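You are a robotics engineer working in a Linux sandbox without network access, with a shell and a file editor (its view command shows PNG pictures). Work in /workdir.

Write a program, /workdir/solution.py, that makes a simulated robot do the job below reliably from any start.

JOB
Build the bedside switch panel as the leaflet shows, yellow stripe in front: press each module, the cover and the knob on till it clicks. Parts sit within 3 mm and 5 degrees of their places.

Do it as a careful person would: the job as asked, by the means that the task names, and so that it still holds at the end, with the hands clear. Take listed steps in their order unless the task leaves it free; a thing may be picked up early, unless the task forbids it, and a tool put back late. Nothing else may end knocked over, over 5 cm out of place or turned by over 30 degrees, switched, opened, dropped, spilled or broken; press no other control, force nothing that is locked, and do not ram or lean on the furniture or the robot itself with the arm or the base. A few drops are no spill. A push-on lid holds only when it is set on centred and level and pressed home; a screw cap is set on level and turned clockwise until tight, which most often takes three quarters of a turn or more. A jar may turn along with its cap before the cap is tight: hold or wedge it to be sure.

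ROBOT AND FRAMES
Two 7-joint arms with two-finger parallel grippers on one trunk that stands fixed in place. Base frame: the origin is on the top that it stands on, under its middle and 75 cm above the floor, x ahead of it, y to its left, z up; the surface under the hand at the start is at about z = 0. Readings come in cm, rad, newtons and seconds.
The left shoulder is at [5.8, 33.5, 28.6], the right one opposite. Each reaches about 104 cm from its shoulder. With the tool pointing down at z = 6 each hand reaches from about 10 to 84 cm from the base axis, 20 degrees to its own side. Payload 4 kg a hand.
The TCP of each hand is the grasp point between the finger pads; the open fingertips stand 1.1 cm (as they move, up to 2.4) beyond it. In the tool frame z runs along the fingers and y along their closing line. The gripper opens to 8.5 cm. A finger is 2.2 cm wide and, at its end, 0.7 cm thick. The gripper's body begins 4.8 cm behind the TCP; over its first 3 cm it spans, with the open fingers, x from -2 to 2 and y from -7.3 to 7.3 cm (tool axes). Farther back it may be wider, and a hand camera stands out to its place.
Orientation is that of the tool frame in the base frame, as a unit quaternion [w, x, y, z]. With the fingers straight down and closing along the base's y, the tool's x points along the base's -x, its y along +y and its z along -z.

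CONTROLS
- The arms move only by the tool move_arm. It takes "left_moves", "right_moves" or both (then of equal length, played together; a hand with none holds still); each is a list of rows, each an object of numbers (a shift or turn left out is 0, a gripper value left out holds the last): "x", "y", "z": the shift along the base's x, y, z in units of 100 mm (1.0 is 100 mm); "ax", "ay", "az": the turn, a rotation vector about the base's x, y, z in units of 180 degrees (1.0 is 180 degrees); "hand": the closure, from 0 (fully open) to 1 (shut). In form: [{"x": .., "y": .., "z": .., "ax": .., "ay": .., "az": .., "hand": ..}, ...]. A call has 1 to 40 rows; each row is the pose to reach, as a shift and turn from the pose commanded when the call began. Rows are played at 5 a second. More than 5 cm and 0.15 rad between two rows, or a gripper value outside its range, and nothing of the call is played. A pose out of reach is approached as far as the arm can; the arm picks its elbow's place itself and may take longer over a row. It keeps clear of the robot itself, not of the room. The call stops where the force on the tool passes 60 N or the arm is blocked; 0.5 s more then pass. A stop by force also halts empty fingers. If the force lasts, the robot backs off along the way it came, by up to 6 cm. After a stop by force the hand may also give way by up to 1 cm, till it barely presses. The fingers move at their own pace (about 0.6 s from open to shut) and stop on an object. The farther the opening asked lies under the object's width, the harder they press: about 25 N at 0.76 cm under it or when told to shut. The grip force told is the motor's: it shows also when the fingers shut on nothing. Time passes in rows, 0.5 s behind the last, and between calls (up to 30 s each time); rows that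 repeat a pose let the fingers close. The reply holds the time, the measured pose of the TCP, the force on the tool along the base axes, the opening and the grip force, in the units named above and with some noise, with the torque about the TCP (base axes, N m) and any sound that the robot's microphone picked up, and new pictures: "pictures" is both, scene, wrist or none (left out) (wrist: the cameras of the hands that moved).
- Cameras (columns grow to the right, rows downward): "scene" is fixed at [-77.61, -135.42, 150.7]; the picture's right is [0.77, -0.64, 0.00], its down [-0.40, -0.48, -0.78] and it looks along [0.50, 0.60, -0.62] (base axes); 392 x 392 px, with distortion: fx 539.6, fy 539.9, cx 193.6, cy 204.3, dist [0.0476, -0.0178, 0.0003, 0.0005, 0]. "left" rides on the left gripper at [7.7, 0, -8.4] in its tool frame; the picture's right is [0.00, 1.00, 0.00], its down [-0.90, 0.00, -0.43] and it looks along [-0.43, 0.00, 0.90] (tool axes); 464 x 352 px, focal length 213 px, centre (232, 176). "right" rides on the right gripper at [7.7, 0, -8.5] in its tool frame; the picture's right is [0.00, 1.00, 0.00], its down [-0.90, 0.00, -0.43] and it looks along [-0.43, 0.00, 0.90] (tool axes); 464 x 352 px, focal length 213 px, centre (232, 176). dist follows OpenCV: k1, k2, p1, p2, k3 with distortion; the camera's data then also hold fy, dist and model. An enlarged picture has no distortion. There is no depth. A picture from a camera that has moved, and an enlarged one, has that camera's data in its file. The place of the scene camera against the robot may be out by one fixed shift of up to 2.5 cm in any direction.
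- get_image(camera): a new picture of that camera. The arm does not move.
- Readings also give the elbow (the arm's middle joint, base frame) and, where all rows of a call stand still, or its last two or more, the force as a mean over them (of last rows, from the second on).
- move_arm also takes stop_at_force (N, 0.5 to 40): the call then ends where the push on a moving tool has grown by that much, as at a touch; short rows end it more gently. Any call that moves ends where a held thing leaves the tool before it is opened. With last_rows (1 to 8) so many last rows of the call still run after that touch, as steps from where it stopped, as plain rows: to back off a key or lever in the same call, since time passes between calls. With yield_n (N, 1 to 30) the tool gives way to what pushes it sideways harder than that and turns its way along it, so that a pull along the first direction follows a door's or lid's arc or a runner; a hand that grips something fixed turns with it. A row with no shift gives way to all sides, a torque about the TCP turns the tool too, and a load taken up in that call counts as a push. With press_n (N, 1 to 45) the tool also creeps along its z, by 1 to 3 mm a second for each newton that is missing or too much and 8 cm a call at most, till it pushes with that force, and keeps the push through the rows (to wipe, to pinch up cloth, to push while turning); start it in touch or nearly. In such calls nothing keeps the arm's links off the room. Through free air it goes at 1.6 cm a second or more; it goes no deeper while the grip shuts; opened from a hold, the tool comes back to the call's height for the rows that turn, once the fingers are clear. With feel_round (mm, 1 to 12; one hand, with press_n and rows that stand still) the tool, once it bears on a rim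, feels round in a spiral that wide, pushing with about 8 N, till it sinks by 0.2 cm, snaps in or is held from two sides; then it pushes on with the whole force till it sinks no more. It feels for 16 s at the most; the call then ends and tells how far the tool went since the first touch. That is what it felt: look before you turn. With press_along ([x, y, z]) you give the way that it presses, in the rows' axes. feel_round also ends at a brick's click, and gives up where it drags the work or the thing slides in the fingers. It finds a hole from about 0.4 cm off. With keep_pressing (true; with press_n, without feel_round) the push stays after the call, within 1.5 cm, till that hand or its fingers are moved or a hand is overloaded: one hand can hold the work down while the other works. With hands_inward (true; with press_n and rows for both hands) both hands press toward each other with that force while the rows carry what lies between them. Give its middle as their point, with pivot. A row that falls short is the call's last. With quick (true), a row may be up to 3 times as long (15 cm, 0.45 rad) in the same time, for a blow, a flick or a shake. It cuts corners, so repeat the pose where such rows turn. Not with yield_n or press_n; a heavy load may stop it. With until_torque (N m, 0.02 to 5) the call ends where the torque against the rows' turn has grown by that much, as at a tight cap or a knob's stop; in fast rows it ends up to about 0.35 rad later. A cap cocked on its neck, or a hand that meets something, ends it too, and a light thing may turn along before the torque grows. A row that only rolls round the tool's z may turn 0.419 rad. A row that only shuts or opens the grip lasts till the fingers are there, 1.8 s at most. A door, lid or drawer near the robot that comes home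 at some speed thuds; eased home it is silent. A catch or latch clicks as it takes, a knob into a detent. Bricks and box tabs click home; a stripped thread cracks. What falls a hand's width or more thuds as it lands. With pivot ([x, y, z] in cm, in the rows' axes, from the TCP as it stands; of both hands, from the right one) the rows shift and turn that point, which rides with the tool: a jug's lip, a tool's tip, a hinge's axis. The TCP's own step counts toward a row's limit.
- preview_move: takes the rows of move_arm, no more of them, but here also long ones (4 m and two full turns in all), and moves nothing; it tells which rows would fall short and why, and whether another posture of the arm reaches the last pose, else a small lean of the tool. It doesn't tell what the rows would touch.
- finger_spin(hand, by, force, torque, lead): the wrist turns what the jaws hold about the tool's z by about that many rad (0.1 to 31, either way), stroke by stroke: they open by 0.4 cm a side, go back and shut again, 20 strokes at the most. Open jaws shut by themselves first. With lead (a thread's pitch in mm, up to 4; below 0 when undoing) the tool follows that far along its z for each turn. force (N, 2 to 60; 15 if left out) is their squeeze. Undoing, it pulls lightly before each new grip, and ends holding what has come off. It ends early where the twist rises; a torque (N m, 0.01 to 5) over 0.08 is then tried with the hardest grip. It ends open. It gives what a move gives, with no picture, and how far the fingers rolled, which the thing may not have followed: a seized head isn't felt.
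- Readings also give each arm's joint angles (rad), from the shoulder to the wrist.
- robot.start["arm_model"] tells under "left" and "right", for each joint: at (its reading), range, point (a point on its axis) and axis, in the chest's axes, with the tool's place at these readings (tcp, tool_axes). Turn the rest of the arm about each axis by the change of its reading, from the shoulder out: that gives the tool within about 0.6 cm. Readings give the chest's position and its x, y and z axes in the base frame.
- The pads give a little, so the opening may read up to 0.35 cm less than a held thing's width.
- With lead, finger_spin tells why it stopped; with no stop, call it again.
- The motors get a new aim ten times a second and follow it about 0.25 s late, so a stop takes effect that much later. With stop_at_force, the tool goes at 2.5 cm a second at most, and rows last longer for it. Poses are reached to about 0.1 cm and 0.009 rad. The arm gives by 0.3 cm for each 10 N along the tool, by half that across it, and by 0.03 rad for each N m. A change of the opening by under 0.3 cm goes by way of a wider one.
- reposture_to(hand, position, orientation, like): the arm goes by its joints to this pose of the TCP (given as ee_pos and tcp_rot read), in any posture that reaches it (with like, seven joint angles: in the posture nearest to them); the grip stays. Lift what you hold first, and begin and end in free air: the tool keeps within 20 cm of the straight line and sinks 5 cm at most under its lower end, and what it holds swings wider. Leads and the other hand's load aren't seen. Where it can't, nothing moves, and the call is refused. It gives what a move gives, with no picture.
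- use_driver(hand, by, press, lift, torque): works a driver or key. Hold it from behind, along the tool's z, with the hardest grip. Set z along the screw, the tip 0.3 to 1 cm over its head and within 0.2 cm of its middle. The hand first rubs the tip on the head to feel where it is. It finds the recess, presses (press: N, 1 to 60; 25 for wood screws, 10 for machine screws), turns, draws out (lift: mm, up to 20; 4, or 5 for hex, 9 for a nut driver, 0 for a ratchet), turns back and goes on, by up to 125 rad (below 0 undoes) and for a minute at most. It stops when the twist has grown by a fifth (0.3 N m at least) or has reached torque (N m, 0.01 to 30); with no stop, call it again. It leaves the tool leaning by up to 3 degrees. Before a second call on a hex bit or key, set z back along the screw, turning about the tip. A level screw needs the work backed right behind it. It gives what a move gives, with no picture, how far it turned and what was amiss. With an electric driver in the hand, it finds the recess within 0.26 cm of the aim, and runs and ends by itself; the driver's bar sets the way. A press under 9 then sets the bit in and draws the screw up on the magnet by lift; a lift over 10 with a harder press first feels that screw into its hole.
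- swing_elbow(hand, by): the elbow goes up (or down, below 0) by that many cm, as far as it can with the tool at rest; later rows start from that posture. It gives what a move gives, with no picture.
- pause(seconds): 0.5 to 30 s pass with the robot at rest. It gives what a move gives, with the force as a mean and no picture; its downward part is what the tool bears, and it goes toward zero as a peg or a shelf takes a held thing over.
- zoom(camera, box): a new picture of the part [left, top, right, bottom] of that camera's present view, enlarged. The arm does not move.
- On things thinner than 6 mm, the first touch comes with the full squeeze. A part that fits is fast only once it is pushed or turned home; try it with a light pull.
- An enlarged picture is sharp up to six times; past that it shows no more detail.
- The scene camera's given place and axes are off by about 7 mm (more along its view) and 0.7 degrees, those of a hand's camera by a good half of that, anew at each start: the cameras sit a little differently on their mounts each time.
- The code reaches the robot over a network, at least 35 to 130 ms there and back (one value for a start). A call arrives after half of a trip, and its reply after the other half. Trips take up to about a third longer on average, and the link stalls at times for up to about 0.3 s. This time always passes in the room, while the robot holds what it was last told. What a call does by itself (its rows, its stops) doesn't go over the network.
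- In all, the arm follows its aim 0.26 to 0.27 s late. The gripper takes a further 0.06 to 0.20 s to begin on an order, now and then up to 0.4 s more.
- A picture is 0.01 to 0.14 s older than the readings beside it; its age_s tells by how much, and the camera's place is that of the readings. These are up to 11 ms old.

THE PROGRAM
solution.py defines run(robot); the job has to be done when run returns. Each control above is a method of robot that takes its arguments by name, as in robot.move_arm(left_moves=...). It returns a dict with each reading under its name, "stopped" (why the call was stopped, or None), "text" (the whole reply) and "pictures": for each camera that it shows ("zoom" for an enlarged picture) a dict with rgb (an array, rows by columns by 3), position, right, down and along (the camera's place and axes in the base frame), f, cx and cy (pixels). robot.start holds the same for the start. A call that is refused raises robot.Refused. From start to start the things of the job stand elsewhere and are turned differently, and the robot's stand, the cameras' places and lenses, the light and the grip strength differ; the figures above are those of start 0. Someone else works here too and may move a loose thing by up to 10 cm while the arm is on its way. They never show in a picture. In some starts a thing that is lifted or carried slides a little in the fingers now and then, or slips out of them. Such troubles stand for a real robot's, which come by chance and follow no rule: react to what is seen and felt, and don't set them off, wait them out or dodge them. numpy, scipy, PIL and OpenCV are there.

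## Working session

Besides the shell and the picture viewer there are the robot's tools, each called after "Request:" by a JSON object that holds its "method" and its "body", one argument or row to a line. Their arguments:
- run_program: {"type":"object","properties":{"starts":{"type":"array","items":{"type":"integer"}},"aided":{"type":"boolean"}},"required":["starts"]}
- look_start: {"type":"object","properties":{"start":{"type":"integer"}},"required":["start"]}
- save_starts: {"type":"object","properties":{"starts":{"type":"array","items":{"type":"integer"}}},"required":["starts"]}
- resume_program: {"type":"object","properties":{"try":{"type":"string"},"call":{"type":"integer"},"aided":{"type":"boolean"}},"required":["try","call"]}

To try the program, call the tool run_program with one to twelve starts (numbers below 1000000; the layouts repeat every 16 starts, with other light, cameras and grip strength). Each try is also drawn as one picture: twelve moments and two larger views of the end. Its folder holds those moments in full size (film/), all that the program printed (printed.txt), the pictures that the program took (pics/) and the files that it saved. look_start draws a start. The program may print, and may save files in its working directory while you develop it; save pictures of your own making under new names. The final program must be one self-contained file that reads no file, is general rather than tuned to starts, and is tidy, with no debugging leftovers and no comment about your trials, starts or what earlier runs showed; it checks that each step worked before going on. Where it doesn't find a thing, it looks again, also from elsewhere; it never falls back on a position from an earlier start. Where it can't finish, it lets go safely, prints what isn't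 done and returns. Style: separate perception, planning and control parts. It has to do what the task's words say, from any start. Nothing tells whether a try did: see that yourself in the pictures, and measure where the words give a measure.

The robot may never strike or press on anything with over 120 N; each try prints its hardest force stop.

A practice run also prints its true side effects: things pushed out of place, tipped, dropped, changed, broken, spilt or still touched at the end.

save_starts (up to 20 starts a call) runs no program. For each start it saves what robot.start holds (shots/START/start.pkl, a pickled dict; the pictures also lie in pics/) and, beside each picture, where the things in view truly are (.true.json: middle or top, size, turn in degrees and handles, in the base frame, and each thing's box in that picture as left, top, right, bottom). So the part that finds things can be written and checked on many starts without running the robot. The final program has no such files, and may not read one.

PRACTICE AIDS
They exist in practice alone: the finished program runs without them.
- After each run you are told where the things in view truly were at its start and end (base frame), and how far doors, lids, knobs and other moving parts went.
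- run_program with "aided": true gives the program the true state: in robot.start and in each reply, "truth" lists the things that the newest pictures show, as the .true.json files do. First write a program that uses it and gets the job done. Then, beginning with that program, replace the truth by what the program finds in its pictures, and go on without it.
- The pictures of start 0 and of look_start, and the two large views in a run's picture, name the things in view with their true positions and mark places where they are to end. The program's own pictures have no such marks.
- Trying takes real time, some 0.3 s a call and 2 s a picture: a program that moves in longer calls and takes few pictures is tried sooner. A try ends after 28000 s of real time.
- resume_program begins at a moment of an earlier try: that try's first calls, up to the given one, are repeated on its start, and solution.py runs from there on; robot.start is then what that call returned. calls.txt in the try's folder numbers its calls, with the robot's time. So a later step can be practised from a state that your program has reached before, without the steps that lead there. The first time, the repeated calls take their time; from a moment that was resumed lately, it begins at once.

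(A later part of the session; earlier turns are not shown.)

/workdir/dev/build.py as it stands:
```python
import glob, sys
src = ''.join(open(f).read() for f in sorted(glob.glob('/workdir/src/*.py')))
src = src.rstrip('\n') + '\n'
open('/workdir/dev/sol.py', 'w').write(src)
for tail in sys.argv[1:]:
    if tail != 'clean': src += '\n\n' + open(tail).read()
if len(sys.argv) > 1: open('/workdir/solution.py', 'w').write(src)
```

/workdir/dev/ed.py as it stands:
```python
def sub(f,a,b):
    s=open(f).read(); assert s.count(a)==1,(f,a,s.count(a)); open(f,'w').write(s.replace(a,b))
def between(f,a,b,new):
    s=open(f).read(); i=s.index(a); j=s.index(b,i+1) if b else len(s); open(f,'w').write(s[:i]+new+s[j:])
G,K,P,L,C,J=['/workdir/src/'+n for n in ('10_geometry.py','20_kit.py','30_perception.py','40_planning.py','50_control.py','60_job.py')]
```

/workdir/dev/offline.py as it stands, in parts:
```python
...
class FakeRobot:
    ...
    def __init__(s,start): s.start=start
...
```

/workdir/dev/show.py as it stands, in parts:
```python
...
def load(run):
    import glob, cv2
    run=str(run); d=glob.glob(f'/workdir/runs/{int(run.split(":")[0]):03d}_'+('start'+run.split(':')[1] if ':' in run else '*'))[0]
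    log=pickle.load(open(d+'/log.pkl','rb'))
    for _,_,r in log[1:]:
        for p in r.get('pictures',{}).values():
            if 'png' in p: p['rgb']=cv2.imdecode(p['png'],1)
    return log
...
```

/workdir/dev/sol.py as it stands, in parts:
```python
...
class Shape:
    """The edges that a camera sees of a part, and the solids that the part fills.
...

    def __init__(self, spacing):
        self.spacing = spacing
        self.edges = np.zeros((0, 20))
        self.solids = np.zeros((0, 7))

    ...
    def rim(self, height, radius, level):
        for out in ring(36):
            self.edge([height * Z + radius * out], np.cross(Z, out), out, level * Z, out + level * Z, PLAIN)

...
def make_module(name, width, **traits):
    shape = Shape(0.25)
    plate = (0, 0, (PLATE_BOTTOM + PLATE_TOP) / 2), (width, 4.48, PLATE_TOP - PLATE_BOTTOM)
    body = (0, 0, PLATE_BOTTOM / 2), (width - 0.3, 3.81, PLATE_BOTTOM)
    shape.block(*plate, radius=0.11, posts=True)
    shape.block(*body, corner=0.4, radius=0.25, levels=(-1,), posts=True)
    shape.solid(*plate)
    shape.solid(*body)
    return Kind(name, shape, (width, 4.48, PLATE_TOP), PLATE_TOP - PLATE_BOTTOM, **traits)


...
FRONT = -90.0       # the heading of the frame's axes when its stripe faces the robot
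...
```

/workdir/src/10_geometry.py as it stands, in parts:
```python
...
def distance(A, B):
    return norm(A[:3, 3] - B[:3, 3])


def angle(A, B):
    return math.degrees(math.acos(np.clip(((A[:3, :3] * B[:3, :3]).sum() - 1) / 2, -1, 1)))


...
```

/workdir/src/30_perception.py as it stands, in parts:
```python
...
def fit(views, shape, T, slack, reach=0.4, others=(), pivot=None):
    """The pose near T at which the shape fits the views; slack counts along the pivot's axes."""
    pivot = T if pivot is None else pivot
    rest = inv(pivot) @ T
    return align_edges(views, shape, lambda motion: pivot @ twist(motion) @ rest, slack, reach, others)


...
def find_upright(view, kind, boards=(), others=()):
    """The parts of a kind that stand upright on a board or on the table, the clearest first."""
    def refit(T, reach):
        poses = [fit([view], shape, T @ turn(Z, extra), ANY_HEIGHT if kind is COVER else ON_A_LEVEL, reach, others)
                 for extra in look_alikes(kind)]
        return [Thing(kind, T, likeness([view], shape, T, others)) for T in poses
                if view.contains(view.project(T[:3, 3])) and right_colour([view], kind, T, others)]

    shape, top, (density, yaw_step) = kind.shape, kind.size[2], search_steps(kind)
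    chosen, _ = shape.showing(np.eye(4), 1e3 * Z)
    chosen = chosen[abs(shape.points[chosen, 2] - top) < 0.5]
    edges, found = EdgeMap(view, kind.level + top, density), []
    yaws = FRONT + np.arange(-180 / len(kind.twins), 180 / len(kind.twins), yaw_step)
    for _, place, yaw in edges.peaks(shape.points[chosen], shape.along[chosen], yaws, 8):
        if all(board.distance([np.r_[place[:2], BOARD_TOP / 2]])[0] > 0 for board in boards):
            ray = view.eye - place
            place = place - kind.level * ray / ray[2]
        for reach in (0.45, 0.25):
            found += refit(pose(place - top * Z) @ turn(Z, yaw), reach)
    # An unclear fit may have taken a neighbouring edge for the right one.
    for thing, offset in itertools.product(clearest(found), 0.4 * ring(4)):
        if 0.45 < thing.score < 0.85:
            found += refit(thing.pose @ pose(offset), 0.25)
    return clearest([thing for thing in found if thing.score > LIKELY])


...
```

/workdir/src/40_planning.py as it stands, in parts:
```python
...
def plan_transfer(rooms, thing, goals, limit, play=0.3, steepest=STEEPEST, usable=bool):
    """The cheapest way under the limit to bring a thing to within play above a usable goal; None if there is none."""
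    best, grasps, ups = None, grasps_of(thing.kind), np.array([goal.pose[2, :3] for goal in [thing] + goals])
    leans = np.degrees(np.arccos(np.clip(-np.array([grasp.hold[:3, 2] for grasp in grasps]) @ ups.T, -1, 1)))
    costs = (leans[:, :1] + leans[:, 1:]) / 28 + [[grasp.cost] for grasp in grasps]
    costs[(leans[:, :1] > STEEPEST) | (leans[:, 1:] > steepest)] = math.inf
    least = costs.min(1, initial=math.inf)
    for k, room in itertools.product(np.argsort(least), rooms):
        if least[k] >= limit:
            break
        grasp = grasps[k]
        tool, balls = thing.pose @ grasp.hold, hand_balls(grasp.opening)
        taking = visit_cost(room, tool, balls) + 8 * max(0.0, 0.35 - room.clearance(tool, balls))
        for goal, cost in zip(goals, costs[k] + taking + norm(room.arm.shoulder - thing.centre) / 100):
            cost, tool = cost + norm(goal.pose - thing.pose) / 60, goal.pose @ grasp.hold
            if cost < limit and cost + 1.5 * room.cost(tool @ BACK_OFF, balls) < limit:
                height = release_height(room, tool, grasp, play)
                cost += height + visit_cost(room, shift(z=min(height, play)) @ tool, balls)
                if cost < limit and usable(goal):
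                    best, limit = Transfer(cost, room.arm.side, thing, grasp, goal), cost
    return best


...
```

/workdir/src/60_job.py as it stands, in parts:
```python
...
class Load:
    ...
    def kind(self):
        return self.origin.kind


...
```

```bash
cd /workdir/dev; export OMP_NUM_THREADS=1; python3 t_slide.py 17:11 17:15 2>&1 | tail -20 | cut -c1-200; cat show.py
```

```text
== 17:11
104   LOST light module tcp [20.17, 13.3, 10.61] picked at [22.09, 41.72, 5.08] call 103 3.200000000000017
== 17:15
52 switch frame moved in hand [ 0.06 -0.02  0.46] tilt 0 -> 0 tcp [21.49, -4.49, 4.93] lean 0
65 fan module moved in hand [0.03 0.01 0.53] tilt 0 -> 0 tcp [21.6, 2.53, 9.83] lean 0
109   LOST light module tcp [21.83, 7.16, 10.3] picked at [22.09, 26.49, 4.99] call 108 2.6999999999999886
140 privacy module moved in hand [0.04 0.07 0.4 ] tilt 0 -> 1 tcp [21.55, -5.69, 9.9] lean 0
165 charger module moved in hand [ 0.03 -0.    0.23] tilt 0 -> 1 tcp [21.51, -7.92, 7.76] lean 1
205 cover plate moved in hand [0.06 0.02 0.27] tilt 0 -> 2 tcp [21.51, -2.74, 8.28] lean 0
import sys, pickle, numpy as np
def load(run):
    import glob, cv2
    run=str(run); d=glob.glob(f'/workdir/runs/{int(run.split(":")[0]):03d}_'+('start'+run.split(':')[1] if ':' in run else '*'))[0]
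    log=pickle.load(open(d+'/log.pkl','rb'))
    for _,_,r in log[1:]:
        for p in r.get('pictures',{}).values():
            if 'png' in p: p['rgb']=cv2.imdecode(p['png'],1)
    return log
if __name__=='__main__':
    log=load(sys.argv[1]); a,b=int(sys.argv[2]),int(sys.argv[3])
    for n,(name,kw,r) in list(enumerate(log))[a:b+1]:
        s='left' if ('left_moves' in kw or kw.get('hand')=='left' or kw.get('camera')=='left') else 'right'
        o={k:v for k,v in kw.items() if 'moves' not in k and k not in('box','hand','camera')}
        rows=kw.get(s+'_moves',[])
        if name=='zoom':
            print(n,'zoom',s,'f',r['pictures']['zoom']['f'],[(t['name'][:9],t['centre'],t['yaw'],t['tilt']) for t in r.get('truth',[]) if any(t['name'].endswith(k) for k in('module','frame','cover plate','fan knob'))] if len(sys.argv)>4 else '')
        else:
            print(n,name[:5],s[0],len(rows),o or '',r.get('time_s'),r.get(s+'_ee_pos'),'F',r.get(s+'_wrist_force'),'gap',r.get(s+'_finger_gap'),r.get(s+'_grip_force'),*(['q',r.get(s+'_joint angles'),r.get(s+'_elbow')] if len(sys.argv)>5 else []),r.get('heard') or '',(r.get('stopped') or '')[:70])
```

```bash
cd /workdir; python3 - <<'E'
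import json,glob
for s in range(16):
    seen={}
    for f in glob.glob(f'shots/{s}/pics/*.true.json'):
        d=json.load(open(f))
        d=d if isinstance(d,list) else d.get('things',d)
        for t in d:
            n=t['name']
            if any(k in n for k in('module','frame','cover','knob')): seen[n]=t
    print(s,' '.join(f"{n[:7]}:{t.get('yaw',t.get('turn'))}" for n,t in sorted(seen.items())))
E
cat dev/t_plan.py
```

```text
0 charger:158.0 cover p:-90.0 fan kno:-90.0 fan mod:-90.0 light m:-90.0 privacy:-52.0 switch :-91.0 three p:-90.0
1 charger:-90.0 cover p:-90.0 fan kno:-90.0 fan mod:-166.0 light m:-90.0 privacy:-90.0 switch :-85.0 three p:-90.0
2 charger:149.0 cover p:-90.0 fan kno:-90.0 fan mod:-90.0 light m:-147.0 module :-90.0 privacy:-90.0 switch :-93.0 three p:-90.0
3 charger:-90.0 cover p:-90.0 fan kno:-90.0 fan mod:-90.0 light m:-90.0 privacy:-63.0 switch :-164.0 three p:-90.0
4 charger:137.0 cover b:-88.0 cover p:-88.0 fan kno:-88.0 fan mod:-90.0 light m:-90.0 privacy:-90.0 switch :-91.0 three p:-88.0
5 charger:-45.0 cover p:-88.0 fan kno:-88.0 fan mod:-90.0 light m:-90.0 privacy:-90.0 switch :180.0 three p:-88.0
6 charger:-90.0 cover p:-90.0 fan kno:-90.0 fan mod:-90.0 light m:-90.0 module :-90.0 privacy:-90.0 switch :-90.0
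7 charger:-62.0 cover p:-90.0 fan kno:-90.0 fan mod:-80.0 light m:-178.0 privacy:-49.0 switch :-91.0 three p:-90.0
8 charger:34.0 cover b:-90.0 cover p:-90.0 fan kno:-90.0 fan mod:-163.0 light m:23.0 privacy:-157.0 switch :-172.0 three p:-90.0
9 charger:-90.0 cover p:-90.0 fan kno:-90.0 fan mod:-176.0 light m:-90.0 module :-90.0 privacy:-90.0 switch :10.0 three p:-90.0
10 charger:121.0 cover p:-90.0 fan kno:-90.0 fan mod:-90.0 light m:163.0 module :-90.0 privacy:-90.0 switch :-87.0
11 charger:-90.0 cover p:-90.0 fan kno:-90.0 fan mod:-90.0 light m:-90.0 privacy:-69.0 switch :176.0 three p:-90.0
12 charger:-90.0 cover p:-89.0 fan kno:-89.0 fan mod:106.0 light m:-90.0 privacy:-90.0 switch :4.0 three p:-89.0
13 charger:-90.0 cover b:-90.0 cover p:-90.0 fan kno:-90.0 fan mod:-90.0 light m:-90.0 privacy:-90.0 switch :-88.0
14 charger:-90.0 cover p:-90.0 fan kno:-90.0 fan mod:-90.0 light m:-90.0 module :-90.0 privacy:-90.0 switch :-90.0 three p:-90.0
15 charger:26.0 cover b:-90.0 cover p:-90.0 fan kno:-90.0 fan mod:-150.0 light m:-90.0 privacy:-90.0 switch :92.0 three p:-90.0
from offline import *
for S in map(int,sys.argv[1:]):
    job=make_job(S); out=[]; t=time.time()
    for step in LEAFLET:
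        for k in range(4):
            p=job.next_transfer(step); final=p and p.goal.overlaps(job.frame); out.append(step.kind.name[:3]+('' if final else '>')+' '+desc(p))
            if not p: break
            job.loose.remove(p.thing); job.hands[p.side].tool=p.goal.pose@p.grasp.hold
            if final: break
            job.loose.append(p.goal)
        job.done.append(step); job.frame.kind=panel(job.done)
    print(S,f'{time.time()-t:.0f}s',' | '.join(out).replace(' lean 0/0','').replace('tip','t'))
```

```bash
cd /workdir/dev; export OMP_NUM_THREADS=1; python3 - <<'E'
import pickle,glob
for d in sorted(glob.glob('/workdir/runs/01[67]_*')):
    try: log=pickle.load(open(d+'/log.pkl','rb'))
    except Exception as e: continue
    last={}
    for n,(name,kw,r) in enumerate(log):
        for t in r.get('truth',[]) or []:
            if any(k in t['name'] for k in('fan knob','frame','cover plate','charger')): last[t['name']]=(t['yaw'],t['tilt'],t['centre'][2])
    print(d[-12:],{k[:7]:v for k,v in sorted(last.items())})
t=[t for t in log[-5][2].get('truth',[])]
print([ (k,v) for r in log[::-1] for t in r[2].get('truth',[]) if 'knob' in t['name'] for k,v in t.items()][:10])
E
```

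```text
/016_start10 {'charger': (90.0, 0, 3.0), 'cover p': (-90.0, 0, 4.0), 'fan kno': (-76.0, 0, 5.4), 'switch ': (-90.0, 0, 1.8)}
/016_start14 {'charger': (-90.0, 0, 2.5), 'cover p': (-90.0, 0, 2.1), 'fan kno': (-90.0, 0, 1.6), 'switch ': (-90.0, 0, 1.8)}
/016_start15 {'charger': (26.0, 0, 2.5), 'cover p': (-90.0, 0, 2.1), 'fan kno': (-90.0, 0, 1.6), 'switch ': (-90.0, 0, 1.8)}
s/016_start2 {'charger': (87.0, 0, 3.0), 'cover p': (-93.0, 0, 4.0), 'fan kno': (-79.0, 0, 5.4), 'switch ': (-93.0, 0, 1.8)}
s/016_start4 {'charger': (89.0, 0, 3.0), 'cover p': (-91.0, 0, 4.0), 'fan kno': (-91.0, 0, 5.4), 'switch ': (-91.0, 0, 1.8)}
s/016_start5 {'charger': (-91.0, 0, 3.0), 'cover p': (-90.0, 0, 4.0), 'fan kno': (-95.0, 0, 5.4), 'switch ': (-90.0, 0, 1.8)}
s/016_start8 {'charger': (34.0, 0, 2.5), 'cover p': (-90.0, 0, 2.1), 'fan kno': (-90.0, 0, 1.6), 'switch ': (-90.0, 0, 1.8)}
s/016_start9 {'charger': (-90.0, 0, 3.0), 'cover p': (-90.0, 0, 4.0), 'fan kno': (-71.0, 0, 5.4), 'switch ': (-90.0, 0, 1.8)}
/017_start11 {'charger': (-90.0, 0, 3.0), 'cover p': (90.0, 0, 4.0), 'fan kno': (-81.0, 0, 5.4), 'switch ': (-90.0, 0, 1.8)}
/017_start12 {'charger': (-90.0, 0, 3.0), 'cover p': (-90.0, 0, 4.0), 'fan kno': (-93.0, 0, 5.4), 'switch ': (-90.0, 0, 1.8)}
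/017_start13 {'charger': (-88.0, 0, 3.0), 'cover p': (-88.0, 0, 4.0), 'fan kno': (-117.0, 0, 5.4), 'switch ': (-88.0, 0, 1.8)}
/017_start14 {'charger': (-90.0, 0, 3.0), 'cover p': (-90.0, 0, 4.0), 'fan kno': (-108.0, 0, 5.4), 'switch ': (-90.0, 0, 1.8)}
/017_start15 {'charger': (90.0, 0, 3.0), 'cover p': (-90.0, 0, 4.0), 'fan kno': (-94.0, 0, 5.4), 'switch ': (-90.0, 0, 1.8)}
s/017_start7 {'charger': (-91.0, 0, 3.0), 'cover p': (-91.0, 0, 4.0), 'fan kno': (-78.0, 0, 5.4), 'switch ': (-91.0, 0, 1.8)}
s/017_start8 {'charger': (90.0, 0, 3.0), 'cover p': (-90.0, 0, 4.0), 'fan kno': (-84.0, 0, 5.4), 'switch ': (-90.0, 0, 1.8)}
[('name', 'fan knob'), ('centre', [21.3, 11.8, 5.4]), ('size', [2.6, 2.6, 1.6]), ('yaw', -84.0), ('tilt', 0), ('foot_top_z', [4.6, 6.2]), ('name', 'fan knob'), ('centre', [21.3, 11.8, 5.4]), ('size', [2.6, 2.6, 1.6]), ('yaw', -84.0)]
```

```bash
cd /workdir/dev; export OMP_NUM_THREADS=1; cp -r ../src ../src_017; python3 - <<'E'
from ed import *
sub(K,'''    def __init__(self, spacing):
        self.spacing = spacing
''','''    def __init__(self, spacing, is_round=False):
        self.spacing, self.is_round = spacing, is_round
''')
sub(K,'''    shape = Shape(0.25)
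    shape.rim(1.6''','''    shape = Shape(0.25, is_round=True)
    shape.rim(1.6''')
sub(P,'''    rest = inv(pivot) @ T
    return align_edges''','''    rest, slack = inv(pivot) @ T, slack[:5] + (0,) if shape.is_round else slack
    return align_edges''')
sub(P,'''    yaws = FRONT + np.arange(-180 / len(kind.twins), 180 / len(kind.twins), yaw_step)
''','''    yaws = [FRONT] if shape.is_round else FRONT + np.arange(-180 / len(kind.twins), 180 / len(kind.twins), yaw_step)
''')
sub(L,'''            cost, tool = cost + norm(goal.pose - thing.pose) / 60, goal.pose @ grasp.hold
''','''            cost += distance(goal.pose, thing.pose) / 60 + angle(goal.pose, thing.pose) / 120
            tool = goal.pose @ grasp.hold
''')
E
python3 build.py; cat offline.py | head -60; (python3 t_plan.py 0 1 2 3 4 5 6 7 > /tmp/a.txt 2>&1 & python3 t_plan.py 8 9 10 11 12 13 14 15 > /tmp/b.txt 2>&1; wait); cat /tmp/a.txt /tmp/b.txt | cut -c1-330
```

```text
from tools import *
import pickle, json, glob
class FakeRobot:
    Refused=KeyError
    def __init__(s,start): s.start=start
def board(c,size,yaw):
    shape=Shape(1); shape.solid((0,0,BOARD_TOP/2),(*size,BOARD_TOP))
    return Thing(Kind('board',shape,(*size,BOARD_TOP)),shift(c[0],c[1])@turn(Z,yaw))
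def true_list(S):
    out={}
    for f in glob.glob(f'/workdir/shots/{S}/pics/*.true.json'):
        d=json.load(open(f)); d=d if isinstance(d,list) else d.get('things',d.get('truth'))
        for t in d: out[(t['name'],tuple(t.get('centre',t.get('top',()))))]=t
    return list(out.values())
def make_job(S):
    st=pickle.load(open(f'/workdir/shots/{S}/start.pkl','rb')); job=Job(FakeRobot(st))
    T=truth(true_list(S)); fr=[t for t in T if t.kind is FRAME][0]; loose=[t for t in T if t.kind is not FRAME]
    cov=[t for t in loose if t.kind is COVER][0]; kn=[t for t in loose if t.kind is KNOB][0]
    if not any(t.kind is SOCKET for t in loose): loose.append(Thing(SOCKET,shift(0,10)@kn.pose))
    x0=17 if kn.pose[0,3]<20 else 22; ym=5*round((kn.pose[1,3]+32)/5)
    c=apply(cov.pose,(0,-4.5,0))
    job.boards=[board((x0+4.5,25.5+ym),(20.3,17.3),-90),board(c,(23.3,17.3),heading(cov.pose))]
    job.frame,job.loose=fr,loose; job.border=work_border(job.boards+[fr])
    if not(abs(wrap(heading(fr.pose)-FRONT))<8 and fr.pose[0,3]>18):
        fr.pose=pose(plan_turning_spot(job.room('left',fr),fr))@turn(Z,FRONT)
    for s in SIDES: job.hands[s].tool=job.arms[s].parking()
    return job
def desc(p):
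    if not p: return "NONE"
    cost,side,thing,grasp,goal=p.cost,p.side,p.thing,p.grasp,p.goal and p.goal.pose
    if not side: return 'NONE'
    a,b=thing.pose@grasp.hold,goal@grasp.hold
    tip=apply(grasp.hold,(0,0,fingertip(grasp.width)))
    return f"c{cost:.1f} {side[0]} w{grasp.width:.1f} tip{tip[2]:.2f} lean {180-tilt(a):.0f}{'^' if a[2,0]>0.05 else 'v' if a[2,0]<-.05 else ''}/{180-tilt(b):.0f}{'^' if b[2,0]>0.05 else 'v' if b[2,0]<-.05 else ''}"
0 4s fan c1.9 r w4.5 t1.35 | lig c1.7 l w4.5 t1.35 | lig c3.6 r w4.5 t1.92 lean 12^/12^ | pri c3.0 r w4.5 t1.35 | cha c3.1 r w4.5 t1.35 | thr c1.9 l w4.5 t1.35 | cov c2.9 l w5.9 t0.05 | kno c2.9 l w2.6 t0.35
1 9s fan c6.2 r w4.4 t1.45 lean 22v/22v | lig c2.0 r w4.5 t1.35 | lig> c6.3 l w2.2 t1.56 lean 32v/32v | lig c2.8 l w4.5 t2.30 | pri c4.6 r w4.5 t1.96 lean 22^/22^ | cha c3.7 r w4.5 t1.92 lean 12^/12^ | thr c1.8 l w4.5 t1.35 | cov c2.8 r w5.9 t0.05 | kno c4.1 l w2.6 t0.60 lean 12v/12v
2 2s fan c1.9 r w4.5 t1.35 | lig c1.7 l w4.5 t1.35 | lig c2.7 r w4.5 t1.35 | pri c2.6 l w4.5 t1.35 | cha c3.5 r w4.5 t1.35 | thr c1.9 l w4.5 t1.35 | cov c2.9 l w5.9 t0.05 | kno c2.9 l w2.6 t0.35
3 3s fan c2.1 r w4.5 t1.35 | lig c2.0 r w4.5 t1.35 | lig c4.5 r w4.5 t1.96 lean 22^/22^ | pri c2.8 l w4.5 t1.35 | cha c2.4 l w4.5 t1.35 | thr c1.8 l w4.5 t1.35 | cov c2.4 r w5.9 t0.05 | kno c3.4 l w2.6 t0.35
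4 3s fan c1.9 r w4.5 t1.35 | lig c2.8 r w4.5 t1.35 | lig c6.5 r w4.5 t1.92 lean 12^/12^ | pri c4.0 r w4.5 t1.35 | cha c3.3 r w4.5 t1.35 | thr c3.0 l w4.5 t1.35 | cov c3.5 l w5.9 t0.05 | kno c4.5 l w2.6 t0.60 lean 12v/12v
5 3s fan c1.8 r w4.5 t1.35 | lig c1.9 l w4.5 t1.35 | lig c6.0 r w4.5 t1.96 lean 22^/22^ | pri c3.5 r w4.5 t1.35 | cha c2.5 r w4.5 t1.35 | thr c2.2 l w4.5 t1.35 | cov c3.4 l w5.9 t0.05 | kno c4.3 l w2.6 t0.60 lean 12v/12v
6 3s fan c2.9 r w4.5 t1.35 | lig c1.9 r w4.5 t1.35 | lig c7.1 r w2.2 t2.55 lean 12v/12v | pri c3.7 r w4.5 t1.92 lean 12^/12^ | cha c2.2 r w4.5 t1.35 | thr c2.9 l w4.5 t1.35 | cov c2.9 l w5.9 t0.05 | kno c4.0 l w2.6 t0.60 lean 12v/12v
7 2s fan c2.0 r w4.5 t1.35 | lig c1.7 l w4.5 t1.35 | lig c2.9 r w4.5 t1.35 | pri c2.5 l w4.5 t1.35 | cha c2.1 l w4.5 t1.35 | thr c2.1 l w4.5 t1.35 | cov c3.0 r w5.9 t0.05 | kno c4.5 r w2.6 t0.60 lean 12v/12v
8 5s fan c2.6 r w4.5 t1.35 | lig c1.8 l w4.5 t1.35 | lig c7.0 l w4.5 t1.96 lean 22v/22v | pri c5.5 r w4.5 t1.92 lean 12v/12v | cha c3.3 r w4.5 t1.35 | thr c1.8 l w4.5 t1.35 | cov c2.6 r w5.9 t0.05 | kno c2.8 l w2.6 t0.35
9 2s fan c2.6 r w4.5 t1.35 | lig c1.8 l w4.5 t1.35 | lig c3.7 r w4.5 t1.92 lean 12^/12^ | pri c2.5 l w4.5 t1.35 | cha c2.4 l w4.5 t1.35 | thr c1.9 l w4.5 t1.35 | cov c2.4 r w5.9 t0.05 | kno c2.8 l w2.6 t0.35
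10 2s fan c1.9 r w4.5 t1.35 | lig c1.7 l w4.5 t1.35 | lig c3.1 r w4.5 t1.35 | pri c2.5 l w4.5 t1.35 | cha c3.5 r w4.5 t1.35 | thr c1.9 l w4.5 t1.35 | cov c2.9 l w5.9 t0.05 | kno c2.9 l w2.6 t0.35
11 4s fan c2.1 r w4.5 t1.35 | lig c2.1 r w4.5 t1.35 | lig c4.5 r w4.5 t1.96 lean 22^/22^ | pri c2.8 l w4.5 t1.35 | cha c2.5 l w4.5 t1.35 | thr c1.8 l w4.5 t1.35 | cov c2.6 r w5.9 t0.05 | kno c3.9 l w2.6 t0.60 lean 12v/12v
12 3s fan c3.3 r w4.5 t1.35 | lig c3.6 r w4.5 t1.92 lean 12^/12^ | lig c4.8 l w4.5 t1.35 | pri c2.5 l w4.5 t1.35 | cha c2.1 l w4.5 t1.35 | thr c1.9 l w4.5 t1.35 | cov c2.5 r w5.9 t0.05 | kno c2.8 l w2.6 t0.35
13 3s fan c2.9 r w4.5 t1.35 | lig c1.9 r w4.5 t1.35 | lig c7.1 r w2.2 t2.55 lean 12v/12v | pri c3.7 r w4.5 t1.92 lean 12^/12^ | cha c2.2 r w4.5 t1.35 | thr c2.8 l w4.5 t1.35 | cov c2.9 l w5.9 t0.05 | kno c4.0 l w2.6 t0.60 lean 12v/12v
14 9s fan c4.7 r w4.4 t1.38 lean 12v/12v | lig c2.0 r w4.5 t1.35 | lig> c6.3 l w2.2 t1.56 lean 32v/32v | lig c2.9 l w4.5 t2.30 | pri c4.6 r w4.5 t1.96 lean 22^/22^ | cha c3.6 r w4.5 t1.92 lean 12^/12^ | thr c1.8 l w4.5 t1.35 | cov c2.8 r w5.9 t0.05 | kno c3.9 l w2.6 t0.60 lean 12v/12v
15 3s fan c2.4 r w4.5 t1.35 | lig c1.7 l w4.5 t1.35 | lig c3.6 r w4.5 t1.92 lean 12^/12^ | pri c2.3 l w4.5 t1.35 | cha c3.1 r w4.5 t1.35 | thr c1.9 l w4.5 t1.35 | cov c3.2 r w5.9 t0.05 | kno c4.1 l w2.6 t0.60 lean 12^/12^
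```

```bash
cd /workdir/dev; python3 build.py tail_rec.py; cat > sm.sh <<'E'
#!/bin/bash
# sm.sh RUN : one line per start
for d in /workdir/runs/$(printf %03d $1)_start*; do
  echo "== ${d##*start}: snaps $(grep -c snap $d/notes.txt) reach $(grep -c REACH $d/notes.txt) thud $(grep -c thud $d/notes.txt) $(tail -1 $d/printed.txt) | $(grep SETBACK $d/notes.txt | sed 's/SETBACK the //' | tr '\n' ';' | cut -c1-400)"
done
E
chmod +x sm.sh
```

```text
(no output)
```

Request:
{"method": "run_program", "body": {
  "starts": [1008,1009,1010,1011,1012,1013,1014,1015]
}}

```text
start 1008: the program ran to its end; ended at 496 s after 226 calls; force stops 0; side effects: none; picture: runs/018_start1008/film.png
truly, at the start (base frame, cm): switch frame middle [24.6, -0.2, 1.8], turned -91.0 degrees; fan module middle [22.0, 22.0, 3.0], turned -90.0 degrees; light module middle [31.0, 19.0, 2.6], turned -90.0 degrees; light module middle [22.0, 32.0, 2.6], turned -90.0 degrees; privacy module middle [29.3, 31.0, 2.6], turned -52.0 degrees; charger module middle [29.5, 24.6, 2.5], turned 158.0 degrees; three pin module middle [22.0, -22.0, 2.5], turned -90.0 degrees; fan knob middle [22.0, -32.0, 1.6], turned -90.0 degrees; cover plate middle [31.0, -27.0, 2.1], turned -90.0 degrees; kettle lid middle [48.4, 28.6, 19.2], turned to -0.0 degrees (shut 0.0, open 80.0); kettle switch middle [47.8, 18.4, 19.7], turned to 0.0 degrees (shut 0.0, open 14.0); kettle middle [48.2, 25.8, 10.8], turned -93.0 degrees; kettle base middle [48.3, 28.5, 1.2], turned -93.0 degrees; kettle cord middle [59.2, 15.6, 0.4]; switch panel leaflet middle [51.2, -27.7, 13.3], turned -90.0 degrees; glass middle [40.5, 44.4, 5.0], turned -70.0 degrees
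truly, at the end (base frame, cm): switch frame middle [24.6, -0.2, 1.8], turned -91.0 degrees; fan module middle [24.7, 6.5, 3.5], turned -91.0 degrees; light module middle [24.6, 3.1, 3.1], turned -91.0 degrees; light module middle [24.6, 0.9, 3.1], turned -91.0 degrees; privacy module middle [24.6, -1.4, 3.1], turned -90.0 degrees; charger module middle [24.5, -3.6, 3.0], turned 89.0 degrees; three pin module middle [24.4, -7.0, 3.0], turned -91.0 degrees; fan knob middle [24.7, 6.5, 5.4], turned -91.0 degrees; cover plate middle [24.6, -0.2, 4.0], turned -91.0 degrees; kettle lid middle [48.4, 28.6, 19.2], turned to -0.0 degrees (shut 0.0, open 80.0); hair dryer middle [46.0, 72.4, 41.8], turned -89.0 degrees; kettle switch middle [47.8, 18.4, 19.7], turned to 0.0 degrees (shut 0.0, open 14.0); lid middle [53.5, -62.0, 21.0], turned -80.0 degrees; coiled cord middle [42.3, 74.1, 26.4]; switch panel leaflet middle [51.2, -27.7, 13.3], turned -90.0 degrees; kettle middle [48.2, 25.8, 10.8], turned -93.0 degrees
truly, parts that move: kettle lid turns from 0 (shut) to 80 (open) degrees: -0 at the start, -0 to -0 on the way, -0 at the end; kettle switch turns from 0 (shut) to 14 (open) degrees: 0 at the start, 0 to 0 on the way, 0 at the end; middle desk drawer slides from 0 (shut) to 350 (open) mm: 0 at the start, 0 to 0 on the way, 0 at the end; left desk drawer slides from 0 (shut) to 350 (open) mm: 0 at the start, 0 to 0 on the way, 0 at the end
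Setback: the light module is no longer where it was.
The panel is built.
calls 227 pictures 64 cpu 49

start 1009: the program ran to its end; ended at 501 s after 238 calls; force stops 0; side effects: none; picture: runs/018_start1009/film.png
truly, at the start (base frame, cm): switch frame middle [19.2, 8.8, 1.8], turned -85.0 degrees; fan module middle [18.1, 32.9, 3.0], turned -166.0 degrees; light module middle [26.0, 29.0, 2.6], turned -90.0 degrees; light module middle [17.0, 42.0, 2.6], turned -90.0 degrees; privacy module middle [26.0, 42.0, 2.6], turned -90.0 degrees; charger module middle [26.0, 35.5, 2.5], turned -90.0 degrees; three pin module middle [17.0, -12.0, 2.5], turned -90.0 degrees; fan knob middle [17.0, -22.0, 1.6], turned -90.0 degrees; cover plate middle [26.0, -17.0, 2.1], turned -90.0 degrees; kettle lid middle [43.4, 38.6, 19.2], turned to -0.0 degrees (shut 0.0, open 80.0); kettle switch middle [42.8, 28.4, 19.7], turned to 0.0 degrees (shut 0.0, open 14.0); spray trigger middle [41.9, 70.3, 16.7], turned to -0.0 degrees (shut 0.0, open 20.0); kettle middle [43.2, 35.8, 10.8], turned -93.0 degrees; switch panel leaflet middle [44.3, -17.3, 13.3], turned -92.0 degrees; glass middle [35.5, 54.4, 5.0], turned -70.0 degrees; kettle plug middle [62.9, 51.0, 7.0], turned -90.0 degrees
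truly, at the end (base frame, cm): switch frame middle [19.2, 8.8, 1.8], turned -85.0 degrees; fan module middle [18.6, 15.5, 3.5], turned -85.0 degrees; light module middle [18.9, 12.2, 3.1], turned -85.0 degrees; light module middle [19.1, 9.9, 3.1], turned -85.0 degrees; privacy module middle [19.3, 7.7, 3.1], turned -86.0 degrees; charger module middle [19.6, 5.5, 3.0], turned -85.0 degrees; three pin module middle [19.8, 2.1, 3.0], turned -85.0 degrees; fan knob middle [18.6, 15.5, 5.4], turned -84.0 degrees; cover plate middle [19.2, 8.8, 4.0], turned -85.0 degrees; kettle lid middle [43.4, 38.6, 19.2], turned to -0.0 degrees (shut 0.0, open 80.0); lid middle [48.5, -52.0, 21.0], turned -80.0 degrees; kettle switch middle [42.8, 28.4, 19.7], turned to 0.0 degrees (shut 0.0, open 14.0); lid middle [48.0, -63.0, 21.0], turned -110.0 degrees; kettle middle [43.2, 35.8, 10.8], turned -93.0 degrees; still water bottle middle [48.5, -52.0, 10.7], turned -80.0 degrees; spray trigger middle [41.9, 70.3, 16.7], turned to -0.0 degrees (shut 0.0, open 20.0)
truly, parts that move: kettle lid turns from 0 (shut) to 80 (open) degrees: -0 at the start, -0 to -0 on the way, -0 at the end; kettle switch turns from 0 (shut) to 14 (open) degrees: 0 at the start, 0 to 0 on the way, 0 at the end; spray trigger turns from 0 (shut) to 20 (open) degrees: -0 at the start, -0 to -0 on the way, -0 at the end; middle desk drawer slides from 0 (shut) to 350 (open) mm: 0 at the start, 0 to 0 on the way, 0 at the end
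Setback: the fan module slipped out of the fingers.
The panel is built.
calls 239 pictures 74 cpu 64

start 1010: the program ran to its end; ended at 500 s after 223 calls; force stops 0; side effects: none; picture: runs/018_start1010/film.png
truly, at the start (base frame, cm): switch frame middle [24.7, -0.3, 1.8], turned -93.0 degrees; fan module middle [22.0, 22.0, 3.0], turned -90.0 degrees; light module middle [31.0, 19.0, 2.6], turned -90.0 degrees; light module middle [22.4, 31.0, 2.6], turned -147.0 degrees; privacy module middle [31.0, 32.0, 2.6], turned -90.0 degrees; charger module middle [31.8, 25.4, 2.5], turned 149.0 degrees; three pin module middle [22.0, -22.0, 2.5], turned -90.0 degrees; fan knob middle [22.0, -32.0, 1.6], turned -90.0 degrees; cover plate middle [31.0, -27.0, 2.1], turned -90.0 degrees; kettle switch middle [47.8, 18.4, 19.7], turned to 0.0 degrees (shut 0.0, open 14.0); kettle lid middle [48.4, 28.6, 19.2], turned to -0.0 degrees (shut 0.0, open 80.0); switch panel leaflet middle [51.2, -27.5, 13.3], turned -90.0 degrees; kettle middle [48.2, 25.8, 10.8], turned -93.0 degrees; kettle base middle [48.4, 28.5, 1.2], turned -93.0 degrees; module board middle [26.5, 25.5, 0.4], turned -90.0 degrees; kettle cord middle [59.2, 15.6, 0.4]
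truly, at the end (base frame, cm): switch frame middle [24.7, -0.3, 1.8], turned -93.0 degrees; fan module middle [25.0, 6.5, 3.5], turned -93.0 degrees; light module middle [24.9, 3.1, 3.1], turned -93.0 degrees; light module middle [24.7, 0.9, 3.1], turned -93.0 degrees; privacy module middle [24.6, -1.4, 3.1], turned -93.0 degrees; charger module middle [24.5, -3.6, 3.0], turned 87.0 degrees; three pin module middle [24.4, -7.0, 3.0], turned -93.0 degrees; fan knob middle [25.0, 6.5, 5.4], turned -93.0 degrees; cover plate middle [24.7, -0.3, 4.0], turned -93.0 degrees; kettle lid middle [48.4, 28.6, 19.2], turned to -0.0 degrees (shut 0.0, open 80.0); hair dryer middle [46.0, 72.4, 41.8], turned -89.0 degrees; kettle switch middle [47.8, 18.4, 19.7], turned to 0.0 degrees (shut 0.0, open 14.0); lid middle [53.5, -62.0, 21.0], turned -80.0 degrees; coiled cord middle [42.4, 74.1, 26.4]; switch panel leaflet middle [51.2, -27.5, 13.3], turned -90.0 degrees; kettle middle [48.2, 25.8, 10.8], turned -93.0 degrees
truly, parts that move: kettle switch turns from 0 (shut) to 14 (open) degrees: 0 at the start, 0 to 0 on the way, 0 at the end; kettle lid turns from 0 (shut) to 80 (open) degrees: -0 at the start, -0 to -0 on the way, -0 at the end; spare socket switch turns from 0 (shut) to 14 (open) degrees: 0 at the start, 0 to 0 on the way, 0 at the end; middle desk drawer slides from 0 (shut) to 350 (open) mm: 0 at the start, 0 to 0 on the way, 0 at the end; left desk drawer slides from 0 (shut) to 350 (open) mm: 0 at the start, 0 to 0 on the way, 0 at the end
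Setback: the light module does not go in.
The panel is built.
calls 224 pictures 62 cpu 45

start 1011: the program ran to its end; ended at 529 s after 256 calls; force stops 0; side effects: none; picture: runs/018_start1011/film.png
truly, at the start (base frame, cm): switch frame middle [23.7, 5.6, 1.8], turned -164.0 degrees; fan module middle [22.0, 32.0, 3.0], turned -90.0 degrees; light module middle [31.0, 29.0, 2.6], turned -90.0 degrees; light module middle [22.0, 42.0, 2.6], turned -90.0 degrees; privacy module middle [29.5, 41.2, 2.6], turned -63.0 degrees; charger module middle [31.0, 35.5, 2.5], turned -90.0 degrees; three pin module middle [22.0, -12.0, 2.5], turned -90.0 degrees; fan knob middle [22.0, -22.0, 1.6], turned -90.0 degrees; cover plate middle [31.0, -17.0, 2.1], turned -90.0 degrees; kettle lid middle [48.4, 38.6, 19.2], turned to -0.0 degrees (shut 0.0, open 80.0); kettle switch middle [47.8, 28.4, 19.7], turned to 0.0 degrees (shut 0.0, open 14.0); kettle middle [48.2, 35.8, 10.8], turned -93.0 degrees; switch panel leaflet middle [51.2, -17.5, 13.3], turned -90.0 degrees; kettle base middle [48.4, 38.5, 1.2], turned -93.0 degrees; glass middle [40.5, 54.4, 5.0], turned -70.0 degrees; spray trigger middle [43.7, 69.3, 16.7], turned to -0.0 degrees (shut 0.0, open 20.0)
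truly, at the end (base frame, cm): switch frame middle [23.4, 10.5, 1.8], turned -90.0 degrees; fan module middle [23.4, 17.2, 3.5], turned -90.0 degrees; light module middle [23.4, 13.9, 3.1], turned -89.0 degrees; light module middle [23.5, 11.6, 3.1], turned -90.0 degrees; privacy module middle [23.5, 9.4, 3.1], turned -90.0 degrees; charger module middle [23.4, 7.1, 3.0], turned -90.0 degrees; three pin module middle [23.5, 3.7, 3.0], turned -90.0 degrees; fan knob middle [23.4, 17.2, 5.4], turned -90.0 degrees; cover plate middle [23.4, 10.5, 4.0], turned -90.0 degrees; kettle lid middle [48.4, 38.6, 19.2], turned to -0.0 degrees (shut 0.0, open 80.0); kettle switch middle [47.8, 28.4, 19.7], turned to 0.0 degrees (shut 0.0, open 14.0); lid middle [53.5, -52.0, 21.0], turned -80.0 degrees; lid middle [53.0, -63.0, 21.0], turned -110.0 degrees; kettle middle [48.2, 35.8, 10.8], turned -93.0 degrees; still water bottle middle [53.5, -52.0, 10.7], turned -80.0 degrees; spray trigger middle [43.7, 69.3, 16.7], turned to -0.0 degrees (shut 0.0, open 20.0)
truly, parts that move: kettle lid turns from 0 (shut) to 80 (open) degrees: -0 at the start, -0 to -0 on the way, -0 at the end; kettle switch turns from 0 (shut) to 14 (open) degrees: 0 at the start, 0 to 0 on the way, 0 at the end; spray trigger turns from 0 (shut) to 20 (open) degrees: -0 at the start, -0 to -0 on the way, -0 at the end; middle desk drawer slides from 0 (shut) to 350 (open) mm: 0 at the start, 0 to 0 on the way, 0 at the end; left desk drawer slides from 0 (shut) to 350 (open) mm: 0 at the start, 0 to 0 on the way, 0 at the end
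Setback: the frame did not come along.
Setback: the charger module is no longer where it was.
Setback: the three pin module does not go in.
The panel is built.
calls 257 pictures 76 cpu 61

start 1012: the program ran to its end; ended at 1077 s after 477 calls; force stops 0; side effects: none; picture: runs/018_start1012/film.png
truly, at the start (base frame, cm): switch frame middle [20.7, -5.8, 1.8], turned -91.0 degrees; fan module middle [17.0, 17.0, 3.0], turned -90.0 degrees; light module middle [25.1, 15.7, 2.6], turned 12.0 degrees; light module middle [17.0, 27.0, 2.6], turned -90.0 degrees; privacy module middle [26.0, 27.0, 2.6], turned -90.0 degrees; charger module middle [24.5, 22.0, 2.5], turned 137.0 degrees; three pin module middle [17.5, -26.8, 2.5], turned -88.0 degrees; fan knob middle [17.9, -36.8, 1.6], turned -88.0 degrees; cover plate middle [26.7, -31.5, 2.1], turned -88.0 degrees; switch panel leaflet middle [44.1, -32.0, 13.3], turned -89.0 degrees; kettle switch middle [42.8, 13.4, 19.7], turned to 0.0 degrees (shut 0.0, open 14.0); kettle lid middle [43.4, 23.6, 19.2], turned to -0.0 degrees (shut 0.0, open 80.0); spare socket switch middle [59.1, -50.3, 6.4], turned to 0.0 degrees (shut 0.0, open 14.0); kettle middle [43.2, 20.8, 10.8], turned -93.0 degrees; cover board middle [22.2, -31.7, 0.8], turned -88.0 degrees; kettle cord middle [54.2, 10.6, 0.4]
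truly, at the end (base frame, cm): switch frame middle [20.7, -5.8, 1.8], turned -91.0 degrees; fan module middle [20.8, 0.9, 3.5], turned -91.0 degrees; light module middle [20.8, -2.4, 3.1], turned -91.0 degrees; light module middle [20.7, -4.7, 3.1], turned -91.0 degrees; privacy module middle [20.7, -6.9, 3.2], turned -91.0 degrees; charger module middle [20.7, -9.2, 3.0], turned 89.0 degrees; three pin module middle [20.6, -12.6, 3.0], turned -91.0 degrees; cover plate middle [20.7, -5.8, 4.0], turned -91.0 degrees; hair dryer middle [41.0, 67.4, 41.8], turned -89.0 degrees; kettle lid middle [43.4, 23.6, 19.2], turned to -0.0 degrees (shut 0.0, open 80.0); coiled cord middle [37.3, 69.1, 26.4]; lid middle [48.5, -67.0, 21.0], turned -80.0 degrees; kettle switch middle [42.8, 13.4, 19.7], turned to 0.0 degrees (shut 0.0, open 14.0); switch panel leaflet middle [44.1, -32.0, 13.3], turned -89.0 degrees; glass middle [35.5, 39.4, 5.0], turned -70.0 degrees; kettle middle [43.2, 20.8, 10.8], turned -93.0 degrees
truly, parts that move: kettle switch turns from 0 (shut) to 14 (open) degrees: 0 at the start, 0 to 0 on the way, 0 at the end; kettle lid turns from 0 (shut) to 80 (open) degrees: -0 at the start, -0 to -0 on the way, -0 at the end; spare socket switch turns from 0 (shut) to 14 (open) degrees: 0 at the start, 0 to 0 on the way, 0 at the end; middle desk drawer slides from 0 (shut) to 350 (open) mm: 0 at the start, 0 to 0 on the way, 0 at the end; left desk drawer slides from 0 (shut) to 350 (open) mm: 0 at the start, 0 to 0 on the way, 0 at the end
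Setback: the cover does not go in.
Setback: the knob slipped out of the fingers.
Setback: the knob is no longer where it was.
Setback: the knob slipped out of the fingers.
Setback: no way was found to grip the knob.
Setback: the knob is no longer where it was.
Setback: the left arm has no clear way.
Setback: the knob is no longer where it was.
Setback: the knob is no longer where it was.
Setback: the left arm has no clear way.
Setback: the left arm has no clear way.
Setback: the left arm has no clear way.
Setback: the left arm has no clear way.
Setback: the knob is no longer where it was.
Setback: the knob is no longer where it was.
Not done: knob.
calls 478 pictures 169 cpu 195

start 1013: the program ran to its end; ended at 536 s after 250 calls; force stops 0; side effects: none; picture: runs/018_start1013/film.png
truly, at the start (base frame, cm): switch frame middle [23.9, -5.5, 1.8], turned 180.0 degrees; fan module middle [17.0, 17.0, 3.0], turned -90.0 degrees; light module middle [25.8, 15.9, 2.6], turned -90.0 degrees; light module middle [17.0, 27.0, 2.6], turned -90.0 degrees; privacy module middle [26.0, 27.0, 2.6], turned -90.0 degrees; charger module middle [24.7, 21.0, 2.5], turned -45.0 degrees; three pin module middle [17.6, -26.4, 2.5], turned -88.0 degrees; fan knob middle [17.9, -36.4, 1.6], turned -88.0 degrees; cover plate middle [26.8, -31.2, 2.1], turned -88.0 degrees; kettle switch middle [42.8, 13.4, 19.7], turned to 0.0 degrees (shut 0.0, open 14.0); switch panel leaflet middle [46.2, -32.5, 13.3], turned -90.0 degrees; kettle lid middle [43.4, 23.6, 19.2], turned to -0.0 degrees (shut 0.0, open 80.0); kettle middle [43.2, 20.8, 10.8], turned -93.0 degrees; spare socket switch middle [59.1, -50.3, 6.4], turned to 0.0 degrees (shut 0.0,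 open 14.0); cover board middle [22.3, -31.3, 0.8], turned -88.0 degrees; kettle cord middle [54.2, 10.6, 0.4]
truly, at the end (base frame, cm): switch frame middle [23.6, -4.6, 1.8], turned -91.0 degrees; fan module middle [23.7, 2.2, 3.5], turned -91.0 degrees; light module middle [23.7, -1.2, 3.1], turned -91.0 degrees; light module middle [23.6, -3.4, 3.1], turned -91.0 degrees; privacy module middle [23.6, -5.7, 3.1], turned -91.0 degrees; charger module middle [23.5, -7.9, 3.0], turned -91.0 degrees; three pin module middle [23.5, -11.3, 3.0], turned -91.0 degrees; fan knob middle [23.7, 2.2, 5.4], turned -89.0 degrees; cover plate middle [23.6, -4.6, 4.0], turned -91.0 degrees; hair dryer middle [41.0, 67.4, 41.8], turned -89.0 degrees; kettle lid middle [43.4, 23.6, 19.2], turned to -0.0 degrees (shut 0.0, open 80.0); spray trigger middle [44.2, 52.4, 16.7], turned to -0.0 degrees (shut 0.0, open 20.0); coiled cord middle [37.3, 69.1, 26.4]; lid middle [48.5, -67.0, 21.0], turned -80.0 degrees; kettle switch middle [42.8, 13.4, 19.7], turned to 0.0 degrees (shut 0.0, open 14.0); switch panel leaflet middle [46.2, -32.5, 13.3], turned -90.0 degrees
truly, parts that move: kettle switch turns from 0 (shut) to 14 (open) degrees: 0 at the start, 0 to 0 on the way, 0 at the end; kettle lid turns from 0 (shut) to 80 (open) degrees: -0 at the start, -0 to -0 on the way, -0 at the end; spare socket switch turns from 0 (shut) to 14 (open) degrees: 0 at the start, 0 to 0 on the way, 0 at the end; spray trigger turns from 0 (shut) to 20 (open) degrees: -0 at the start, -0 to -0 on the way, -0 at the end; middle desk drawer slides from 0 (shut) to 350 (open) mm: 0 at the start, 0 to 0 on the way, 0 at the end; left desk drawer slides from 0 (shut) to 350 (open) mm: 0 at the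 start, 0 to 0 on the way, 0 at the end
Setback: the charger module does not go in.
Setback: the three pin module does not go in.
Setback: the knob does not go in.
The panel is built.
calls 251 pictures 69 cpu 41

start 1014: the program ran to its end; ended at 438 s after 215 calls; force stops 0; side effects: none; picture: runs/018_start1014/film.png
truly, at the start (base frame, cm): switch frame middle [21.0, 0.0, 1.8], turned -90.0 degrees; fan module middle [17.0, 22.0, 3.0], turned -90.0 degrees; light module middle [26.0, 19.0, 2.6], turned -90.0 degrees; light module middle [17.0, 32.0, 2.6], turned -90.0 degrees; privacy module middle [26.0, 32.0, 2.6], turned -90.0 degrees; charger module middle [26.0, 25.5, 2.5], turned -90.0 degrees; three pin module middle [17.0, -22.0, 2.5], turned -90.0 degrees; fan knob middle [17.0, -32.0, 1.6], turned -90.0 degrees; cover plate middle [26.0, -27.0, 2.1], turned -90.0 degrees; kettle switch middle [42.8, 18.4, 19.7], turned to 0.0 degrees (shut 0.0, open 14.0); kettle lid middle [43.4, 28.6, 19.2], turned to -0.0 degrees (shut 0.0, open 80.0); kettle middle [43.2, 25.8, 10.8], turned -93.0 degrees; switch panel leaflet middle [46.2, -27.5, 13.3], turned -90.0 degrees; kettle base middle [43.4, 28.5, 1.2], turned -93.0 degrees; kettle cord middle [54.2, 15.6, 0.4]; glass middle [35.5, 44.4, 5.0], turned -70.0 degrees
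truly, at the end (base frame, cm): switch frame middle [21.0, 0.0, 1.8], turned -90.0 degrees; fan module middle [21.0, 6.7, 3.5], turned -90.0 degrees; light module middle [21.0, 3.4, 3.1], turned -89.0 degrees; light module middle [21.0, 1.1, 3.1], turned -89.0 degrees; privacy module middle [21.0, -1.1, 3.1], turned -90.0 degrees; charger module middle [21.0, -3.4, 3.0], turned -90.0 degrees; three pin module middle [21.0, -6.8, 3.0], turned -91.0 degrees; fan knob middle [21.0, 6.7, 5.4], turned -90.0 degrees; cover plate middle [21.0, 0.0, 4.0], turned -90.0 degrees; kettle lid middle [43.4, 28.6, 19.2], turned to -0.0 degrees (shut 0.0, open 80.0); kettle switch middle [42.8, 18.4, 19.7], turned to 0.0 degrees (shut 0.0, open 14.0); lid middle [48.5, -62.0, 21.0], turned -80.0 degrees; hair dryer middle [41.0, 72.4, 41.8], turned -89.0 degrees; spray trigger middle [43.7, 58.8, 16.7], turned to -0.0 degrees (shut 0.0, open 20.0); switch panel leaflet middle [46.2, -27.5, 13.3], turned -90.0 degrees; kettle middle [43.2, 25.8, 10.8], turned -93.0 degrees
truly, parts that move: kettle switch turns from 0 (shut) to 14 (open) degrees: 0 at the start, 0 to 0 on the way, 0 at the end; kettle lid turns from 0 (shut) to 80 (open) degrees: -0 at the start, -0 to -0 on the way, -0 at the end; spray trigger turns from 0 (shut) to 20 (open) degrees: -0 at the start, -0 to -0 on the way, -0 at the end; middle desk drawer slides from 0 (shut) to 350 (open) mm: 0 at the start, 0 to 0 on the way, 0 at the end; left desk drawer slides from 0 (shut) to 350 (open) mm: 0 at the start, 0 to 0 on the way, 0 at the end
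Setback: the fan module is no longer where it was.
Setback: the knob does not go in.
The panel is built.
calls 216 pictures 64 cpu 46

start 1015: the program ran to its end; ended at 464 s after 220 calls; force stops 0; side effects: none; picture: runs/018_start1015/film.png
truly, at the start (base frame, cm): switch frame middle [24.5, -10.7, 1.8], turned -91.0 degrees; fan module middle [23.1, 14.0, 3.0], turned -80.0 degrees; light module middle [31.0, 9.0, 2.6], turned -90.0 degrees; light module middle [21.2, 21.4, 2.6], turned -178.0 degrees; privacy module middle [30.0, 22.5, 2.6], turned -49.0 degrees; charger module middle [29.7, 14.9, 2.5], turned -62.0 degrees; three pin module middle [22.0, -32.0, 2.5], turned -90.0 degrees; fan knob middle [22.0, -42.0, 1.6], turned -90.0 degrees; cover plate middle [31.0, -37.0, 2.1], turned -90.0 degrees; kettle switch middle [47.8, 8.4, 19.7], turned to 0.0 degrees (shut 0.0, open 14.0); kettle lid middle [48.4, 18.6, 19.2], turned to -0.0 degrees (shut 0.0, open 80.0); switch panel leaflet middle [47.7, -36.7, 13.3], turned -88.0 degrees; lid middle [53.5, -72.0, 21.0], turned -80.0 degrees; kettle middle [48.2, 15.8, 10.8], turned -93.0 degrees; kettle cord middle [59.2, 5.6, 0.4]; still water bottle middle [53.5, -72.0, 10.7], turned -80.0 degrees
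truly, at the end (base frame, cm): switch frame middle [24.5, -10.7, 1.8], turned -91.0 degrees; fan module middle [24.7, -3.9, 3.5], turned -91.0 degrees; light module middle [24.6, -7.3, 3.1], turned -91.0 degrees; light module middle [24.6, -9.6, 3.1], turned -90.0 degrees; privacy module middle [24.5, -11.8, 3.1], turned -91.0 degrees; charger module middle [24.5, -14.1, 3.0], turned -91.0 degrees; three pin module middle [24.4, -17.4, 3.0], turned -91.0 degrees; fan knob middle [24.7, -3.9, 5.4], turned -92.0 degrees; cover plate middle [24.5, -10.7, 4.0], turned -91.0 degrees; hair dryer middle [46.0, 62.4, 41.8], turned -89.0 degrees; coiled cord middle [42.3, 64.1, 26.4]; spray trigger middle [49.1, 49.4, 16.7], turned to -0.0 degrees (shut 0.0, open 20.0); kettle lid middle [48.4, 18.6, 19.2], turned to -0.0 degrees (shut 0.0, open 80.0); switch panel leaflet middle [47.7, -36.7, 13.3], turned -88.0 degrees; spray bottle middle [46.9, 49.0, 10.3], turned -168.0 degrees; kettle switch middle [47.8, 8.4, 19.7], turned to 0.0 degrees (shut 0.0, open 14.0)
truly, parts that move: kettle switch turns from 0 (shut) to 14 (open) degrees: 0 at the start, 0 to 0 on the way, 0 at the end; kettle lid turns from 0 (shut) to 80 (open) degrees: -0 at the start, -0 to -0 on the way, -0 at the end; spray trigger turns from 0 (shut) to 20 (open) degrees: -0 at the start, -0 to -0 on the way, -0 at the end; middle desk drawer slides from 0 (shut) to 350 (open) mm: 0 at the start, 0 to 0 on the way, 0 at the end; left desk drawer slides from 0 (shut) to 350 (open) mm: 0 at the start, 0 to 0 on the way, 0 at the end
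The panel is built.
calls 221 pictures 62 cpu 41
```

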